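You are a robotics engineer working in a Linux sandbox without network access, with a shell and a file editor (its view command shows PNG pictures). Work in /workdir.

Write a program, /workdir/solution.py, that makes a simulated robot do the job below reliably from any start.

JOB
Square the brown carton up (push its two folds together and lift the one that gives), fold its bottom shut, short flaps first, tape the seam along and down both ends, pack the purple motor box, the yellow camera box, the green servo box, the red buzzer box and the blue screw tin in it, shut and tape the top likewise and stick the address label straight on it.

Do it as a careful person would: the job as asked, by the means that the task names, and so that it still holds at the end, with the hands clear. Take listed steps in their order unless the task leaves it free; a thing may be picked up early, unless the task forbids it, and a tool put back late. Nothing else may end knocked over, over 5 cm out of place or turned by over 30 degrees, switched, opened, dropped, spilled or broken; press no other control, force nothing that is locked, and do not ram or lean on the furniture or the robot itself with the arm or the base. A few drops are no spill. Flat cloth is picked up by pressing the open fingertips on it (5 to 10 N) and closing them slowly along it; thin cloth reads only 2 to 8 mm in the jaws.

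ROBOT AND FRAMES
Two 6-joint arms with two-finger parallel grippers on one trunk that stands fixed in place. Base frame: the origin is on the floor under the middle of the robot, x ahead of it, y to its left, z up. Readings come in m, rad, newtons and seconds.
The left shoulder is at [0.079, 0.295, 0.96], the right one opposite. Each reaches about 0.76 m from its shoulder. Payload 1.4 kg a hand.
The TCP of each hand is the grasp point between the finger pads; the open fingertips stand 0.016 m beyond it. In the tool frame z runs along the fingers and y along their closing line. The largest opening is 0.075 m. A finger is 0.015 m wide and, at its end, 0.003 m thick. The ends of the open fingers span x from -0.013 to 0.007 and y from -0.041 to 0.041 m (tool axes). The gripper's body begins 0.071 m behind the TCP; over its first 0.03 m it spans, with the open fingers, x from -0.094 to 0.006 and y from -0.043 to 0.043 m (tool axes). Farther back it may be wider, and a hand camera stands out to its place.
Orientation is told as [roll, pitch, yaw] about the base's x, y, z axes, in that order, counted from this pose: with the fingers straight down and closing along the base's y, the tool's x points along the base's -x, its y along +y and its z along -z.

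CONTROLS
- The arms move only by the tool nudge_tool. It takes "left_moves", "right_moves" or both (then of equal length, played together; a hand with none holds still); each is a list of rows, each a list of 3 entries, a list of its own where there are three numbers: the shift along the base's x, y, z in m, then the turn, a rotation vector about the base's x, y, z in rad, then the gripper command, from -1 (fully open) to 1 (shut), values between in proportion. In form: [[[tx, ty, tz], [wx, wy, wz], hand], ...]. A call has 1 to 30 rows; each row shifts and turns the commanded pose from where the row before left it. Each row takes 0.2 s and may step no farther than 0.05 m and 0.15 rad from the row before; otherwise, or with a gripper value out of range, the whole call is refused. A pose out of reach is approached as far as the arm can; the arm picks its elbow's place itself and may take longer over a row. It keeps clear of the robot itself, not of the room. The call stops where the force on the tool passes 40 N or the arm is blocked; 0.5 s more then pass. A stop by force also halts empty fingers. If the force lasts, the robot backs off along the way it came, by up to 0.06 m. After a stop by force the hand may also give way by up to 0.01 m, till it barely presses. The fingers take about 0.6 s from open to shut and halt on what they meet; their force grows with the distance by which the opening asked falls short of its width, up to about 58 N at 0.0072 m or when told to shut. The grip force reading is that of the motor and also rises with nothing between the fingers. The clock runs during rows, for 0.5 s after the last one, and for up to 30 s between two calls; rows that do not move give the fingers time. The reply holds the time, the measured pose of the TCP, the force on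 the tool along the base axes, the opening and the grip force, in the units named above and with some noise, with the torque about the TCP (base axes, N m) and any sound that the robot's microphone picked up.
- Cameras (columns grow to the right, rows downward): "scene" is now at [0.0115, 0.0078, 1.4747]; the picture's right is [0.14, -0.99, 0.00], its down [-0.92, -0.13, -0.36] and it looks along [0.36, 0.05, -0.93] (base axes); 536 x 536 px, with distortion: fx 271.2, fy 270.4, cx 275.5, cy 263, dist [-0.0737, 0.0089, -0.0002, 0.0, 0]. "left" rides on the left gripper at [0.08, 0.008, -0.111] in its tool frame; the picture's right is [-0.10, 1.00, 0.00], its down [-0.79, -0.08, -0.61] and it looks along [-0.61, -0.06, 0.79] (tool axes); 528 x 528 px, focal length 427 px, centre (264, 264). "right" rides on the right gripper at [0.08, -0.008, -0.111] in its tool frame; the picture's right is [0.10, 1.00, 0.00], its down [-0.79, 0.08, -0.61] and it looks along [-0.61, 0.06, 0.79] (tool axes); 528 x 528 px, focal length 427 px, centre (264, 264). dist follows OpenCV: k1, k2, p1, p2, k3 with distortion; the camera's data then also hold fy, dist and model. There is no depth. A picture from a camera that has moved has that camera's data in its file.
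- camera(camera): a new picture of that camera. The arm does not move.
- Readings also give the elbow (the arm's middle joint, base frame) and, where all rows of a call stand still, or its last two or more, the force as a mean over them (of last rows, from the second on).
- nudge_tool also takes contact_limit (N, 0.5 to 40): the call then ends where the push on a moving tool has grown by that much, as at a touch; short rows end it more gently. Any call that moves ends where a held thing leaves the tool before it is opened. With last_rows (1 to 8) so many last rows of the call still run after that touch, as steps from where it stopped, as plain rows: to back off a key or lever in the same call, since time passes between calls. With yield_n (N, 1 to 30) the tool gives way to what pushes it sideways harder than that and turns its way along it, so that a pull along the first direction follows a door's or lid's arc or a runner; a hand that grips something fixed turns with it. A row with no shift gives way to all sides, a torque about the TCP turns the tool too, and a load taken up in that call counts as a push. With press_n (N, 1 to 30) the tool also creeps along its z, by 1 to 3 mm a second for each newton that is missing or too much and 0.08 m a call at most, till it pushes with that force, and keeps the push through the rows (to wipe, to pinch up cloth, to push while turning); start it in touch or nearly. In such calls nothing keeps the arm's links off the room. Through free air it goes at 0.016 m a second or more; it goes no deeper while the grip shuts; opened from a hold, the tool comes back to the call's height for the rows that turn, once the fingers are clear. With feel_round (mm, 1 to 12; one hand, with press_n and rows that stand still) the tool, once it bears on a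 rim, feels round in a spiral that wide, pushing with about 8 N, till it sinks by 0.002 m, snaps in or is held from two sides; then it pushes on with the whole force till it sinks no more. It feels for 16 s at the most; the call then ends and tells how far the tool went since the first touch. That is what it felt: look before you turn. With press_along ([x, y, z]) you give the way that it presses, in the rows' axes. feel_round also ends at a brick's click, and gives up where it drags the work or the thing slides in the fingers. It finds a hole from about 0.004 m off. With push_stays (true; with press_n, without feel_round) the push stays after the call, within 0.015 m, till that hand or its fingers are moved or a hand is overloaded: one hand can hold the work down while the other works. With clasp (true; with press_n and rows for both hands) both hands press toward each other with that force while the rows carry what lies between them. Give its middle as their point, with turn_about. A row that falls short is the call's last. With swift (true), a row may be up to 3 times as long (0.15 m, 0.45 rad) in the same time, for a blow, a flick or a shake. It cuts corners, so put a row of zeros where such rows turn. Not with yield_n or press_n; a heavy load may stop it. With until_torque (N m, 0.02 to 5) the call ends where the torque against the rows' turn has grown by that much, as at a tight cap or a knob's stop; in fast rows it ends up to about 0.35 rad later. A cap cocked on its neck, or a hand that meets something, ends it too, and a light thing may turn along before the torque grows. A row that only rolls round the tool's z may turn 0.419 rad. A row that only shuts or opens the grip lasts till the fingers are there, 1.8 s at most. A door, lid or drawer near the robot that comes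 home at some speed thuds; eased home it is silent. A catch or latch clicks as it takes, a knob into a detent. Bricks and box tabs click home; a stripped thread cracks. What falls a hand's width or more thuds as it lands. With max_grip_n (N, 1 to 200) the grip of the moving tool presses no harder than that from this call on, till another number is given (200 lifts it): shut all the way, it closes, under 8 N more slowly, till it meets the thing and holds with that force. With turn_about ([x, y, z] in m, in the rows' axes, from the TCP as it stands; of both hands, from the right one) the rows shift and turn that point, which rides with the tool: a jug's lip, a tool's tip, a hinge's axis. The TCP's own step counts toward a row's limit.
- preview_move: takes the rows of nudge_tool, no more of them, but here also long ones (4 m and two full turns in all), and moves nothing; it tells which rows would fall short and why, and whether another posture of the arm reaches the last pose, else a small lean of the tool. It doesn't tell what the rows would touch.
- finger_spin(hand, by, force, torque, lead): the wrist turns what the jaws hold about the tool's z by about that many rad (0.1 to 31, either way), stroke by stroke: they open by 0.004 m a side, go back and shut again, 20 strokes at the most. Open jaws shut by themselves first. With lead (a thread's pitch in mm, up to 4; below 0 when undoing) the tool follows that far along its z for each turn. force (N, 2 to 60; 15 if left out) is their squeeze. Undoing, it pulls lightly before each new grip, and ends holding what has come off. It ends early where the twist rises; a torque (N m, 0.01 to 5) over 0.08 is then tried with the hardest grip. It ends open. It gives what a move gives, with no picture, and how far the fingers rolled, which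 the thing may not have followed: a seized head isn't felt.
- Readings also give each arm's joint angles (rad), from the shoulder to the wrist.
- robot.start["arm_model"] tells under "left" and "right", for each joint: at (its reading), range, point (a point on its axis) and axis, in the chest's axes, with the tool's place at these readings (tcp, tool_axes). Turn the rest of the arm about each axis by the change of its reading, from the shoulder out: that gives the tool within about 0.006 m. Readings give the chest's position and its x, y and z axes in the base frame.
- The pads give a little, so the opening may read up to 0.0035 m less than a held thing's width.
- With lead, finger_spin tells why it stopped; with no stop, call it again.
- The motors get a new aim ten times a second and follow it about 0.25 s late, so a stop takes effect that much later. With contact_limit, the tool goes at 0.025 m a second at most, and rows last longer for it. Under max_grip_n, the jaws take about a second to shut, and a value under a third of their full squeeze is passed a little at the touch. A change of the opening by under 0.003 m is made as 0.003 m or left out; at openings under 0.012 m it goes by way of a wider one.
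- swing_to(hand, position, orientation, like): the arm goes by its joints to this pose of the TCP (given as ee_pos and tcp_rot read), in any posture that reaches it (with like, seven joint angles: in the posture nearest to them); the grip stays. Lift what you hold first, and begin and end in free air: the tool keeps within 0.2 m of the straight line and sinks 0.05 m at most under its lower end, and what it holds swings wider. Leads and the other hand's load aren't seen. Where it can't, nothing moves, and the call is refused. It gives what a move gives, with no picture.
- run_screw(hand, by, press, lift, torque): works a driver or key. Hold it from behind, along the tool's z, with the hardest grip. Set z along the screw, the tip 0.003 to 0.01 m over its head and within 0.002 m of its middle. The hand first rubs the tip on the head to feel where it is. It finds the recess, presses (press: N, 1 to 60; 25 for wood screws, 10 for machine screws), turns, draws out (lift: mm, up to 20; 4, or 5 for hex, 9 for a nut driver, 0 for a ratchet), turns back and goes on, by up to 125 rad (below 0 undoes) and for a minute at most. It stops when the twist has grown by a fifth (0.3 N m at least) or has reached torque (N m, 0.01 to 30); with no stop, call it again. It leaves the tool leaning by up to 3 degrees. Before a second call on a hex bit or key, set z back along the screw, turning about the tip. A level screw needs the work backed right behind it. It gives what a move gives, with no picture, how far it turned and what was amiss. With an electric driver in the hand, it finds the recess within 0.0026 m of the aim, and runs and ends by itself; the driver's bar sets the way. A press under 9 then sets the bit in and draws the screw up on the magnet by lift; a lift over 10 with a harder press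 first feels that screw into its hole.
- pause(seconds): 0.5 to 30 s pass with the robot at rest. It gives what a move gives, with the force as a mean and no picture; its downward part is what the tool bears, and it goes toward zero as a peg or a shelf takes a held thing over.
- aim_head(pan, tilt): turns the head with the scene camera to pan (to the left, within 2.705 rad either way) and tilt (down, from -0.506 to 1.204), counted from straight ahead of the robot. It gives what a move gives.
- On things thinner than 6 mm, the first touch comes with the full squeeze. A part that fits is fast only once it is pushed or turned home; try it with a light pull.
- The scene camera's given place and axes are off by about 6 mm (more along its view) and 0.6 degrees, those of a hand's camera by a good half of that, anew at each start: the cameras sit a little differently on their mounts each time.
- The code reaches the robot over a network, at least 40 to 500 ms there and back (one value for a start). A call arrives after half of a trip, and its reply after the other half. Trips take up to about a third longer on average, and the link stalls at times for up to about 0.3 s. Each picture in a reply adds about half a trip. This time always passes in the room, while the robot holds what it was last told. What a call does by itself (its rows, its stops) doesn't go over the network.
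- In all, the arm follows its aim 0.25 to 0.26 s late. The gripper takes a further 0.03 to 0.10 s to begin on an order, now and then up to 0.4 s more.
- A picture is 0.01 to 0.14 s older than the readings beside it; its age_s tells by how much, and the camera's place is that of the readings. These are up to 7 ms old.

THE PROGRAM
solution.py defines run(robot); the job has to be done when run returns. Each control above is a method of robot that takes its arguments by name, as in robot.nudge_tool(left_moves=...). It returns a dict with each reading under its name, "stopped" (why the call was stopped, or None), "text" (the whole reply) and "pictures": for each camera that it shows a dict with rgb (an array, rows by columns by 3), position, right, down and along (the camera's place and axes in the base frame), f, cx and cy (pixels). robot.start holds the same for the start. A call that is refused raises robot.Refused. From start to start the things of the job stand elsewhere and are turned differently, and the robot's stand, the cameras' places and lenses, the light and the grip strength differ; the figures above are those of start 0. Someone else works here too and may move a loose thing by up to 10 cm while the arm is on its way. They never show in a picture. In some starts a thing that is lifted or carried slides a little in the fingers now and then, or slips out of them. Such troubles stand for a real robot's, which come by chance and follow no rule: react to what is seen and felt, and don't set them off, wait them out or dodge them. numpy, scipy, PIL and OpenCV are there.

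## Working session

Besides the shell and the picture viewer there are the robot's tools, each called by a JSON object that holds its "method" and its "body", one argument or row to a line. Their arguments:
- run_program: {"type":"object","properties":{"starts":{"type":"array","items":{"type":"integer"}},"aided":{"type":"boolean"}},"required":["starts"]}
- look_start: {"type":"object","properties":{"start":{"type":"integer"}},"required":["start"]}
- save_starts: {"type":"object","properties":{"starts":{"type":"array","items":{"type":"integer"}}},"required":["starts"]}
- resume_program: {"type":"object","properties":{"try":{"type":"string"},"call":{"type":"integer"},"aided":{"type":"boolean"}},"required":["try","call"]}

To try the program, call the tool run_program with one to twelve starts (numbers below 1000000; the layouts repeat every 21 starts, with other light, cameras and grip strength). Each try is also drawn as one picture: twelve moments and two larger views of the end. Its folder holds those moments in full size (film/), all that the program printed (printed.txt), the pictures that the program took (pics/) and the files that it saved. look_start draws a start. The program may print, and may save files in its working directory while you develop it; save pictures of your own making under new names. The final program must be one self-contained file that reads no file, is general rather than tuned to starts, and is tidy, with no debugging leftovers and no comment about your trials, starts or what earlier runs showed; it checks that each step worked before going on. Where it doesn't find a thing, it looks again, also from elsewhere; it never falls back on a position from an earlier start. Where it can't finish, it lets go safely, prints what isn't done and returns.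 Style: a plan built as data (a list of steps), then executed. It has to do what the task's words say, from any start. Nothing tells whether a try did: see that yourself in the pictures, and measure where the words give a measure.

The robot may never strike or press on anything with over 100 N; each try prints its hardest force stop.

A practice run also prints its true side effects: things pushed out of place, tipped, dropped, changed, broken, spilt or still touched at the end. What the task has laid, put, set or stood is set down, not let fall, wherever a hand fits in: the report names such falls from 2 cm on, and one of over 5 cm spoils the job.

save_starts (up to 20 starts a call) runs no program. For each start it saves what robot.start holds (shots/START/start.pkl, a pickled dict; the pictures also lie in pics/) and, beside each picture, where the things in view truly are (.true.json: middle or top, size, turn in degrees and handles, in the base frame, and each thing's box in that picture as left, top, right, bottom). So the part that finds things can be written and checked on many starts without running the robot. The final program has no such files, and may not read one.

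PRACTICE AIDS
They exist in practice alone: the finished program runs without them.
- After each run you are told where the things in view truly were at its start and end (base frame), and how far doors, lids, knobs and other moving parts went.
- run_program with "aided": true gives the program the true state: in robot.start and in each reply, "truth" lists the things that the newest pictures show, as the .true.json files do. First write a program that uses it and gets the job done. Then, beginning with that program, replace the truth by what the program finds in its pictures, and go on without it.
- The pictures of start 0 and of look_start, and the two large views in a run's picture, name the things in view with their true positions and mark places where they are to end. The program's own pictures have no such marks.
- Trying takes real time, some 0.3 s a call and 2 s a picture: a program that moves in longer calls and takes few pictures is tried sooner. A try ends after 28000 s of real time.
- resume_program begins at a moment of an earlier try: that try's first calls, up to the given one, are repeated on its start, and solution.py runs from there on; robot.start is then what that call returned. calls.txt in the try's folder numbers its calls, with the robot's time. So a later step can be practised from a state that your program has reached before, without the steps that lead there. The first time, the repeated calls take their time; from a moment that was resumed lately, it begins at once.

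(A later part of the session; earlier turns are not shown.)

```bash
cd /workdir; ls
```

```text
__pycache__
cal0.py
kin0.py
last.sh
lay.py
lib.py
mont.py
ov.py
pics
plan.py
pnp.py
prim.py
runs
see.py
shots
solution.py
start0
t1.py
t2.py
t3.py
t4.py
t5.py
t6.py
t7.py
t8.py
t9.py
v
```

```bash
cd /workdir; cat lib.py; cat prim.py
```

```text
import numpy as np, cv2, pickle, json
from scipy.spatial.transform import Rotation as Rot
np.set_printoptions(precision=4,suppress=True,linewidth=170)
TABLE=0.74
X,Y,Z=np.eye(3)
DOWN=np.diag([-1.,1,-1])
SIDE={'left':1,'right':-1}
def V(*a): return np.array(a,float)
def unit(v): v=np.asarray(v,float); return v/np.linalg.norm(v)
def rv(v): return Rot.from_rotvec(v).as_matrix()
def logr(R): return Rot.from_matrix(R).as_rotvec()
def Rx(d): return rv(X*np.radians(d))
def Ry(d): return rv(Y*np.radians(d))
def Rz(d): return rv(Z*np.radians(d))
def from_rpy(a): return Rot.from_euler('xyz',a).as_matrix()@DOWN
def to_rpy(R): return Rot.from_matrix(R@DOWN).as_euler('xyz').tolist()
def tool(z,x):
    z=unit(z); x=unit(np.asarray(x,float)-z*np.dot(x,z)); return np.c_[x,np.cross(z,x),z]
QLO=V(-2.583,-1.536,0.035,-1.536,0.035,-2.059); QHI=V(3.019,2.059,3.054,1.536,3.107,2.059)
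L1,L2,A2=0.264,np.hypot(0.245,0.06),np.arctan2(0.06,0.245)
T0=np.array([[0,0,1.],[0,1,0],[-1,0,0]])
def ik(h,p,R):
    s=SIDE[h]
    w=p-0.1663*R[:,2]-0.044*R[:,0]-V(0.06,0.3*s,0.96)
    az=np.arctan2(w[1],w[0])
    M=rv(-Z*az)@R@T0.T
    pitch=np.arctan2(-M[2,0],M[0,0]); yaw=np.arcsin(np.clip(M[1,0],-1,1)); roll=np.arctan2(-M[1,2],M[1,1])
    r=np.hypot(w[0],w[1])-0.02-0.074*np.cos(pitch); z=w[2]+0.074*np.sin(pitch)
    d=np.hypot(r,z); c=(d*d-L1*L1-L2*L2)/(2*L1*L2)
    if abs(c)>1: return None
    bend=np.arccos(c)
    q2=np.arctan2(r,z)-np.arctan2(L2*np.sin(bend),L1+L2*np.cos(bend))
    q3=bend+A2
    return V(-s*az,q2,q3,pitch-q2-q3+np.pi/2,np.pi/2+s*yaw,-s*roll)
def chain(h,q):
    s=SIDE[h]
    R=rv(-s*q[0]*Z); p0=V(0.06,0.3*s,0.96); p1=p0+R@V(0.02,0,0)
    R=R@rv(Y*q[1]); ay=R[:,1]; p2=p1+R@V(0,0,0.264)
    R=R@rv(Y*(q[2]-np.pi/2)); p3=p2+R@V(0.245,0,0.06)
    R=R@rv(Y*q[3]); p4=p3+R@V(0.074,0,0); a5=s*R[:,2]
    R=R@rv(s*Z*(q[4]-np.pi/2)); a6=-s*R[:,0]
    R=R@rv(-s*X*q[5]); p=p4+R@V(0.1663,0,-0.044)
    return np.array([p0,p1,p2,p3,p4,p4]),np.array([-s*Z,ay,ay,ay,a5,a6]),p,R@T0
def fk(h,q): return chain(h,q)[2:]
def jac(h,q):
    P,A,p,R=chain(h,q); return np.vstack([np.cross(A,p-P).T,A.T])
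def margin(h,p,R):
    q=ik(h,p,R)
    if q is None: return -9
    return min((q-QLO).min(),(QHI-q).min(),q[2]-A2-0.2)
def grip_for(w): return float(np.clip(1-2*w/0.075,-1,1))

class Cam:
    def __init__(s,d):
        s.rgb=d.get('rgb'); s.p=np.array(d['position'],float)
        s.R=Rot.from_matrix(np.array([d['right'],d['down'],d['along']],float).T).as_matrix()
        s.K=np.array([[d['f'],0,d['cx']],[0,d.get('fy',d['f']),d['cy']],[0,0,1.]]); s.dist=np.array(d.get('dist',np.zeros(5)),float)
    def project(s,P):
        c=(np.asarray(P,float)-s.p)@s.R; x=c[...,:2]/c[...,2:]; r2=(x*x).sum(-1,keepdims=True)
        x=x*(1+s.dist[0]*r2+s.dist[1]*r2*r2)
        return x*[s.K[0,0],s.K[1,1]]+s.K[:2,2]
    def ray(s,uv):
        d=(np.asarray(uv,float)-s.K[:2,2])/[s.K[0,0],s.K[1,1]]; x=d.copy()
        for _ in range(8):
            r2=(x*x).sum(-1,keepdims=True); x=d/(1+s.dist[0]*r2+s.dist[1]*r2*r2)
        return np.concatenate([x,np.ones_like(x[...,:1])],-1)@s.R.T
    def hit(s,uv,z):
        r=s.ray(uv); return s.p+r*((z-s.p[2])/r[...,2:])
def load_cam(path):
    d=json.load(open(path[:-4]+'.json')); d['rgb']=cv2.imread(path)[...,::-1].copy(); return Cam(d)

class Rig:
    def __init__(s,robot):
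        s.robot=robot; s.r=dict(robot.start); s.truth={}; s.calls=-1; s.mem={}; s.note(robot.start)
        s.cmd={h:s.pose(h) for h in SIDE}; s.grip={h:grip_for(s.r[h+'_opening']) for h in SIDE}
    def note(s,r):
        s.r.update(r); s.calls+=1
        for k in r:
            if 'sound' in k or 'heard' in k: print('  SOUND',k,r[k])
            if 'out of reach' in k: print('  SHORT',k[:10],str(r[k])[:110])
        for t in r.get('truth') or []: s.truth[t['name']]=t
        return r
    def pose(s,h): return np.array(s.r[h+'_ee_pos']),from_rpy(s.r[h+'_tcp_rot'])
    def q(s,h): return np.delete(np.array(s.r[h+'_joint angles']),2)
    def force(s,h): return np.array(s.r[h+'_ft_force'])
    def look(s,c='scene'): return Cam(s.note(s.robot.camera(camera=c))['pictures'][c])
    def save(s,name):
        pickle.dump((s.cmd,s.grip,s.r,s.truth,s.mem,s.calls),open(name+'.pkl','wb')); print('CHECKPOINT',name,'call',s.calls,'clock',s.r['clock'])
    def load(s,path):
        d=pickle.load(open('/workdir/runs/'+path+'.pkl','rb')); s.cmd,s.grip,s.r,s.truth,s.mem=d[:5]; s.note(s.robot.start); s.calls=d[5] if len(d)>5 else 0
    def swing(s,h,p,R):
        s.note(s.robot.swing_to(hand=h,position=[float(a) for a in p],orientation=to_rpy(R))); s.cmd[h]=(np.array(p,float),R)
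    def move(s,left=None,right=None,step=0.036,turn=0.12,hold=0,**kw):
        """each hand: waypoint (p,R[,grip]) or list of them"""
        way={h:(w if isinstance(w,list) else [w]) for h,w in (('left',left),('right',right)) if w is not None}
        n=max(len(w) for w in way.values()); rows={h:[] for h in way}; cur={h:s.cmd[h]+(s.grip[h],) for h in way}; track={h:[] for h in way}
        for i in range(n):
            seg={}
            for h,w in way.items():
                t=w[min(i,len(w)-1)]; p,R,g=cur[h]
                t=(p if t[0] is None else np.array(t[0],float),R if t[1] is None else t[1],t[2] if len(t)>2 else g)
                seg[h]=(t[0]-p,logr(t[1]@R.T),t[2]); 
            k=max(1,*[int(np.ceil(max(np.linalg.norm(d)/step,np.linalg.norm(w)/turn)-1e-6)) for d,w,g in seg.values()])
            for h,(d,w,g) in seg.items():
                for j in range(k):
                    rows[h].append([(d/k).tolist(),(w/k).tolist(),float(g)]); cur[h]=(cur[h][0]+d/k,rv(w/k)@cur[h][1],g); track[h].append(cur[h])
        for h in way:
            rows[h]+=[[[0,0,0],[0,0,0],float(cur[h][2])]]*hold; track[h]+=[cur[h]]*hold
        N=len(next(iter(rows.values())))
        for a in range(0,N,30):
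            r=s.note(s.robot.nudge_tool(**{h+'_moves':rows[h][a:a+30] for h in way},**kw))
            for h in way:
                t=track[h][min(a+30,N)-1]; s.cmd[h]=t[:2]; s.grip[h]=t[2]
            for h in way:
                if any(k.startswith(h) and 'out of reach' in k for k in r): s.cmd[h]=s.pose(h)
            if r['stopped']:
                if 'contact_limit' not in kw: print('  STOPPED',r['stopped'][:95])
                for h in way: s.cmd[h]=s.pose(h)
                return r['stopped']
    def hand(s,h,w,hold=3,**kw): return s.move(**{h:(None,None,grip_for(w))},hold=hold,**kw)
    def show(s,h,tag=''):
        p,R=s.pose(h); print(f"{tag} t={s.r['clock']} {h} p={p} err={((p-s.cmd[h][0])*1000).round(1)} rot={np.degrees(logr(R@s.cmd[h][1].T)).round(1)} F={s.force(h)} T={s.r[h+'_ft_torque']} open={s.r[h+'_opening']} g={s.r[h+'_grasp_force']}")
    def angles(s):
        b=s.truth.get('brown carton',{})
        return ' '.join(f"{''.join(w[0] for w in n[13:].split()[:2]).upper()}={t['now']:.0f}" for n,t in sorted(s.truth.items()) if 'now' in t)+f" | {b.get('centre')} yaw {b.get('yaw')} tilt {b.get('tilt')}"
def tip(p,R): return (np.array(p)-0.016*R[:,2]+0.003*R[:,0],R)
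def at(p,R,off): return (np.array(p)-R@np.array(off),R)
def brief(g,names=('left wall','left bottom flap','right bottom flap','front bottom flap','back bottom flap')):
    g.look(); b=g.truth['brown carton']; T={t['name']:t for t in g.r['truth']}
    return ' '.join(f"{''.join(w[0] for w in n.split()[:2]).upper()}={T['brown carton '+n]['now']:.0f}" if 'brown carton '+n in T else '?' for n in names)+f" {b['centre']} y{b['yaw']:.0f} t{b['tilt']}"
CAMP={'left':V(0.08,0.008,-0.111),'right':V(0.08,-0.008,-0.111)}
CAMA={'left':unit([-0.61,-0.06,0.79]),'right':unit([-0.61,0.06,0.79])}
def viewpose(h,target,d,dist,up=0.25):
    """tool pose whose camera looks along d at target; target appears above the fingers"""
    d=unit(d); a=unit(CAMA[h]+V(-0.79,0,-0.61)*up); best=None
    R0=Rot.align_vectors([d],[a])[0].as_matrix()
    for k in range(0,360,10):
        R=rv(d*np.radians(k))@R0; p=target-d*dist-R@CAMP[h]; m=min(margin(h,p,R),0.3)+0.5*(p[2]-(target-d*dist)[2])
        if best is None or m>best[0]: best=(m,p,R)
    return best[1:]
def jway(g,h,p,R,dq=0.11,ds=0.035):
    q0=ik(h,*g.cmd[h]); q1=ik(h,p,R); n=2
    while True:
        W=[fk(h,q0+(q1-q0)*k/n) for k in range(n+1)]
        if all(np.linalg.norm(a[0]-b[0])<=ds and np.linalg.norm(logr(b[1]@a[1].T))<=dq for a,b in zip(W,W[1:])): return W[1:]
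        n+=1
def gunR(t,e):
    e=np.radians(e); u=-np.cos(e)*t-np.sin(e)*Z; v=-np.sin(e)*t+np.cos(e)*Z; return np.c_[u,v,np.cross(u,v)]
def graspR(al,flip):
    a=np.radians(al); z=V(np.sin(a),0,-np.cos(a)); y=Y*flip; return np.c_[np.cross(y,z),y,z]
def aimpose(h,target,d,dist,x=-Z,up=0.15):
    a=unit(CAMA[h]+V(0.79,0,0.61)*up); R=Rot.align_vectors([unit(d),x],[a,X],weights=[np.inf,1])[0].as_matrix()
    return target-unit(d)*dist-R@CAMP[h],R
def gun_true(t):
    from scipy.optimize import least_squares
    c=np.array(t['centre']); hd=np.array(t['handles'][0])-c
    best=None
    for k in range(12):
        def f(w):
            R=rv(w); d=(np.degrees(np.arctan2(R[1,0],R[0,0]))-t['yaw']+180)%360-180
            return np.r_[(R@V(-0.094,-0.016,0)-hd)*1000,d*np.hypot(R[0,0],R[1,0]),np.degrees(np.arccos(np.clip(R[2,2],-1,1)))-t['tilt']]
        s=least_squares(f,Rot.random(random_state=k).as_rotvec())
        if best is None or s.cost<best.cost: best=s
    return c,rv(best.x)
def carton_true(T):
    """carton frame (x to left wall, y front->back, z bottom->top) from truth list"""
    A=[];B=[]; W={'front':(-Y*0.0765,X),'back':(Y*0.0765,-X),'left':(X*0.112,Y),'right':(-X*0.112,-Y)}
    for t in T:
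        n=t['name'].split()
        if n[0]!='brown' or len(n)<4 or n[2] not in W: continue
        c,ax=W[n[2]]
        if n[3]=='wall': a=c; b=t['centre']; ax=-Z
        else:
            s=-1 if n[3]=='bottom' else 1; a=c+Z*s*(0.045 if n[2] in('front','back') else 0.042); b=t['pivot']; ax=-s*ax
        for k in (-0.06,0.06): A.append(a+k*ax); B.append(np.array(b)+k*np.array(t['axis']))
    if len(A)<4: return None
    A=np.array(A);B=np.array(B); R=Rot.align_vectors(B-B.mean(0),A-A.mean(0))[0].as_matrix()
    return B.mean(0)-R@A.mean(0),R
def state(g,cam='scene'):
    g.look(cam); T=g.r['truth']; f=carton_true(T)
    s=' '.join(f"{''.join(w[0] for w in t['name'][13:].split()[:2]).upper()}={t['now']:.0f}" for t in sorted(T,key=lambda t:t['name'][-9:]) if 'now' in t)
    if f is None: return s
    g.mem['carton']=f
    return f"c={f[0].round(3)} ex={f[1][:,0].round(2)} ez={f[1][:,2].round(2)} "+s
from plan import *
def flat(v): return unit(np.asarray(v)*V(1,1,0))
def azim(h,p): return flat(p-V(0.06,0.3*SIDE[h],0))
def st(g,keys=('LW','LB','RB','FB','BB')):
    s=state(g); c,R=g.mem['carton']; return f"c={c.round(3)} yaw={np.degrees(np.arctan2(R[1,0],R[0,0])):.0f} up={R[2,2]:.2f} "+' '.join(w for w in s.split() if w[:2] in keys)
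def box(g):
    c,R=g.mem['carton']; return c,flat(R[:,0])
def side(b,n):
    """hinge centre, outward normal, half depth for the side whose normal is nearest to n"""
    c,ex=b; ey=np.cross(Z,ex); k=np.argmax([n@v for v in (ex,-ex,ey,-ey)]); n=(ex,-ex,ey,-ey)[k]
    return c+n*(0.112 if k<2 else 0.0765)+Z*(0.042 if k<2 else 0.045),n
def least(h,fn,lo=0,hi=50,m=0.12):
    for pitch in range(lo,hi+1,2):
        if min(margin(h,*w[:2]) for w in fn(pitch))>m: return pitch
    raise Exception('unreachable')
class Servo:
    def __init__(s,g,h,lim=0.025,down=None): s.g,s.h,s.c,s.lim,s.down=g,h,np.zeros(3),lim,down
    def go(s,w,step=0.008,hold=0,gain=0.8,**kw):
        if s.down is not None: s.c[2]=min(s.c[2],-s.down)
        r=s.g.move(**{s.h:(w[0]+s.c,)+tuple(w[1:])},step=step,hold=hold,**kw); s.e=s.g.pose(s.h)[0]-w[0]; s.c=np.clip(s.c-gain*s.e,-s.lim,s.lim); return r
def pinchpose(h,H,n,along,pitch,z=0.056):
    m=np.cross(n,Z); P=H+m*along+Z*z; a=azim(h,P); m=m*np.sign(m@a)
    R=tool(-Z+m*np.tan(np.radians(pitch)),-m); return P,R
def drag(g,h,n0,goal,along=0):
    b=box(g); H,n=side(b,n0); dyaw=np.degrees(np.arctan2(np.cross(b[1],goal[1])[2],b[1]@goal[1]))
    def path(pitch):
        P,R=pinchpose(h,H,n,along,pitch); c1=V(goal[0][0],goal[0][1],b[0][2])
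        return [(P+Z*0.055,R)]+[(b[0]+(c1-b[0])*u+Rz(dyaw*u)@(P-b[0]),Rz(dyaw*u)@R) for u in np.linspace(0,1,7)]
    pitch=least(h,path,hi=60,m=0.06); W=path(pitch); print('drag pitch',pitch)
    goto(g,h,W[0],0.05); s=Servo(g,h); s.go(W[0]); s.go(W[1],step=0.015); g.hand(h,0)
    g.move(**{h:[(p+s.c,R) for p,R in W[2:]]},step=0.012,turn=0.08); s.go(W[-1]); s.go(W[-1]); g.hand(h,0.04)
    g.move(**{h:(g.cmd[h][0]-g.cmd[h][1][:,2]*0.055,None)}); print('dragged',st(g))
def lean(h,P,R,pitch): return rv(np.cross(azim(h,P),Z)*np.radians(pitch))@R
def bracepose(h,H,n,gap,along=0):
    m=np.cross(n,Z); m=m*np.sign(m@azim(h,H)); best=None
    for k in (0.8,0.55):
      for x in (-m,m):
        for fw in (0.1,0.4,0.7,1.0):
            w=at(H+m*along+n*(0.0015+gap)-Z*0.025,tool(-Z-n*k+m*fw,x),V(0,0,0.018)); mm=min(margin(h,*w),0.4)+0.01*k
            if best is None or mm>best[0]: best=(mm,w)
    return best[1]
def brace(g,k,n0,along=0,into=0.012):
    H,n=side(box(g),n0); w=bracepose(k,H,n,-into,along); goto(g,k,(w[0]+n*0.05,w[1]),0); g.move(**{k:w},step=0.015)
def unbrace(g,k):
    p,R=g.cmd[k]; g.move(**{k:(p-0.04*flat(R[:,2])+Z*0.01,R)})
def jawpose(h,H,n,inb,z,w,pitch,along=-0.012):
    m=np.cross(n,Z); m=m*np.sign(m@azim(h,H)); R=tool(-Z+m*np.tan(np.radians(pitch)),-m)
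    return at(H+m*along-n*(inb-w/2)+Z*z,R,V(-0.003,0,0.016))+(grip_for(w),)
def shortflap(g,h,n0,r=0.058):
    brace(g,OTHER[h],-n0,-0.012); print('braced',st(g)); H,n=side(box(g),n0)
    def J(inb,z,w=0.075): return jawpose(h,H,n,inb,z,w,least(h,lambda p:[jawpose(h,H,n,inb,z,w,p)],m=0.06))
    def A(a): a=np.radians(a); return J(r*np.sin(a)-0.005*np.cos(a),r*np.cos(a)+0.002*np.sin(a))
    goto(g,h,J(-0.035,r),0.075); s=Servo(g,h,lim=0.02); s.go(J(-0.02,r))
    for a in range(0,111,10):
        s.go(A(a))
        if a%30==0 and a: print(a,g.force(h),(s.e*1000).round(),(s.c*1000).round(),st(g))
    for a in [(0.045,-0.02,0.055),(0.03,-0.02,0.035),(0.013,-0.02,0.02)]: s.go(J(*a))
    s.go(J(0.003,-0.02,0),hold=3); print('squeezed',g.r[h+'_opening'],st(g))
    s.go(J(0.05,-0.02,0.075),hold=1); g.move(**{h:[J(0.05,0.03)]}); print('creased',st(g)); unbrace(g,OTHER[h])
def park(g,h):
    s=SIDE[h]; goto(g,h,(V(0.36,0.36*s,1.03),Ry(-25)@DOWN))
def longflap(g,h,n0,r=0.058,dwell=0):
    park(g,h); brace(g,OTHER[h],-n0); print('braced',st(g)); H,n=side(box(g),n0); m=np.cross(n,Z); m=m*np.sign(m@azim(h,H))
    def J(inb,z):
        P=H-n*inb+Z*z; d=unit(azim(h,H)-0.7*n); f=lambda p:at(P,tool(-Z+d*np.tan(np.radians(p)),-m),V(-0.003,0,0.016)); return f(least(h,lambda p:[f(p)],lo=16,hi=60,m=0.08))
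    def A(a,gap=0): a=np.radians(a); return J(r*np.sin(a)-(0.005+gap)*np.cos(a),r*np.cos(a)+(0.002+gap)*np.sin(a))
    goto(g,h,J(-0.035,r),0); s=Servo(g,h,lim=0.022); s.go(J(-0.02,r))
    for a in range(0,91,10):
        s.go(A(a))
        if a%30==0 and a: print(a,g.force(h),(s.e*1000).round(),(s.c*1000).round(),st(g))
    s.go(A(95)); print(95,g.force(h),(s.e*1000).round(),(s.c*1000).round(),st(g))
    if dwell: g.note(g.robot.pause(seconds=dwell))
    g.move(**{h:[A(70,0.01),A(50,0.015),J(0.03,0.08)]}); print('folded',st(g)); unbrace(g,OTHER[h])
GUN=np.array([(u,-0.016,0,0.02) for u in(-0.14,-0.11,-0.08,-0.05)]+[(0.036+0.03*np.cos(a),0.008+0.03*np.sin(a),0,0.034) for a in np.arange(6)*np.pi/3]+[(u,v,w,0.014) for u,v in((0.144,-0.053),(0.134,-0.035),(0.11,-0.04)) for w in(-0.016,0.016)])
def hold_gun(g,G,gp):
    g.mem['gun_held']=True; g.mem['load']={'right':np.c_[(GUN[:,:3]-gp)@G,GUN[:,3]]}; g.mem.update(G=G,gp=gp)
def drop_gun(g): g.mem['gun_held']=False; g.mem['load']={}
def take_gun(g):
    h='right'; g.look(); t=g.truth['red tape gun']; c=np.array(t['centre']); Rg=Rz(t['yaw']); g.mem['gun_home']=(c,Rg)
    gp=V(-0.062,-0.016,-0.002); G=graspR(20,1); P=c+Rg@gp
    goto(g,h,(P+Z*0.07,Rg@G),0.06); s=Servo(g,h); s.go((P+Z*0.05,Rg@G),step=0.02); s.go((P,Rg@G),step=0.02); g.hand(h,0); hold_gun(g,G,gp)
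    Rg=Rz(73); c=V(0.48,-0.325,0.769)-Rg@V(0.036,0.008,0); P2=c+Rg@gp
    g.move(right=[(P+Z*0.09,None),(P2+Z*0.09,Rg@G)]); g.move(right=[(P2+Z*0.004,Rg@G)],hold=2,step=0.015)
    g.hand(h,0.06); drop_gun(g); g.move(right=(P2+Z*0.12,None)); g.look(); t=g.truth['red tape gun']
    c=np.array(t['centre']); Rg=Rz(t['yaw']); G=graspR(20,-1); gp=V(-0.058,-0.016,-0.004); P=c+Rg@gp
    goto(g,h,(P+Z*0.07,Rg@G),0.06); s=Servo(g,h); s.go((P+Z*0.05,Rg@G),step=0.02); s.go((P,Rg@G),step=0.02); g.hand(h,0); hold_gun(g,G,gp)
    g.move(right=(P+Z*0.12,None),step=0.02); g.show(h)
def both(g,S,W,step=0.008,gain=0.8,**kw):
    r=g.move(**{h:(W[h][0]+S[h].c,)+tuple(W[h][1:]) for h in W},step=step,**kw)
    for h in W: s=S[h]; s.e=g.pose(h)[0]-W[h][0]; s.c=np.clip(s.c-gain*s.e,-s.lim,s.lim)
    return r
def longpose(h,b,nl,inb,z):
    H,n=side(b,nl*SIDE[h]); m=np.cross(n,Z); m=m*np.sign(m@X); P=H-n*inb+Z*z
    f=lambda p:at(P,tool(-Z-n*0.65+m*np.tan(np.radians(p)),-m),V(-0.003,0,0.016)); return f(least(h,lambda p:[f(p)],hi=60,m=0.1))
def longflaps(g,nl,r=0.058,dwell=0):
    b=box(g); J=lambda inb,z:{h:longpose(h,b,nl,inb,z) for h in SIDE}
    def A(a,gap=0): a=np.radians(a); return J(r*np.sin(a)-(0.004+gap)*np.cos(a),r*np.cos(a)+(0.002+gap)*np.sin(a))
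    for h in SIDE: goto(g,h,J(-0.04,r)[h],0)
    S={h:Servo(g,h,lim=0.025) for h in SIDE}; both(g,S,J(-0.02,r))
    for a in range(0,91,10):
        both(g,S,A(a))
        if a%30==0 and a: print(a,*[(g.force(h),(S[h].e*1000).round(),(S[h].c*1000).round()) for h in SIDE],st(g))
    both(g,S,A(94)); print(st(g))
    if dwell: g.note(g.robot.pause(seconds=dwell))
    g.move(**{h:[A(70,0.01)[h],A(50,0.015)[h],J(0.0,0.08)[h]] for h in SIDE}); print('folded',st(g))
```

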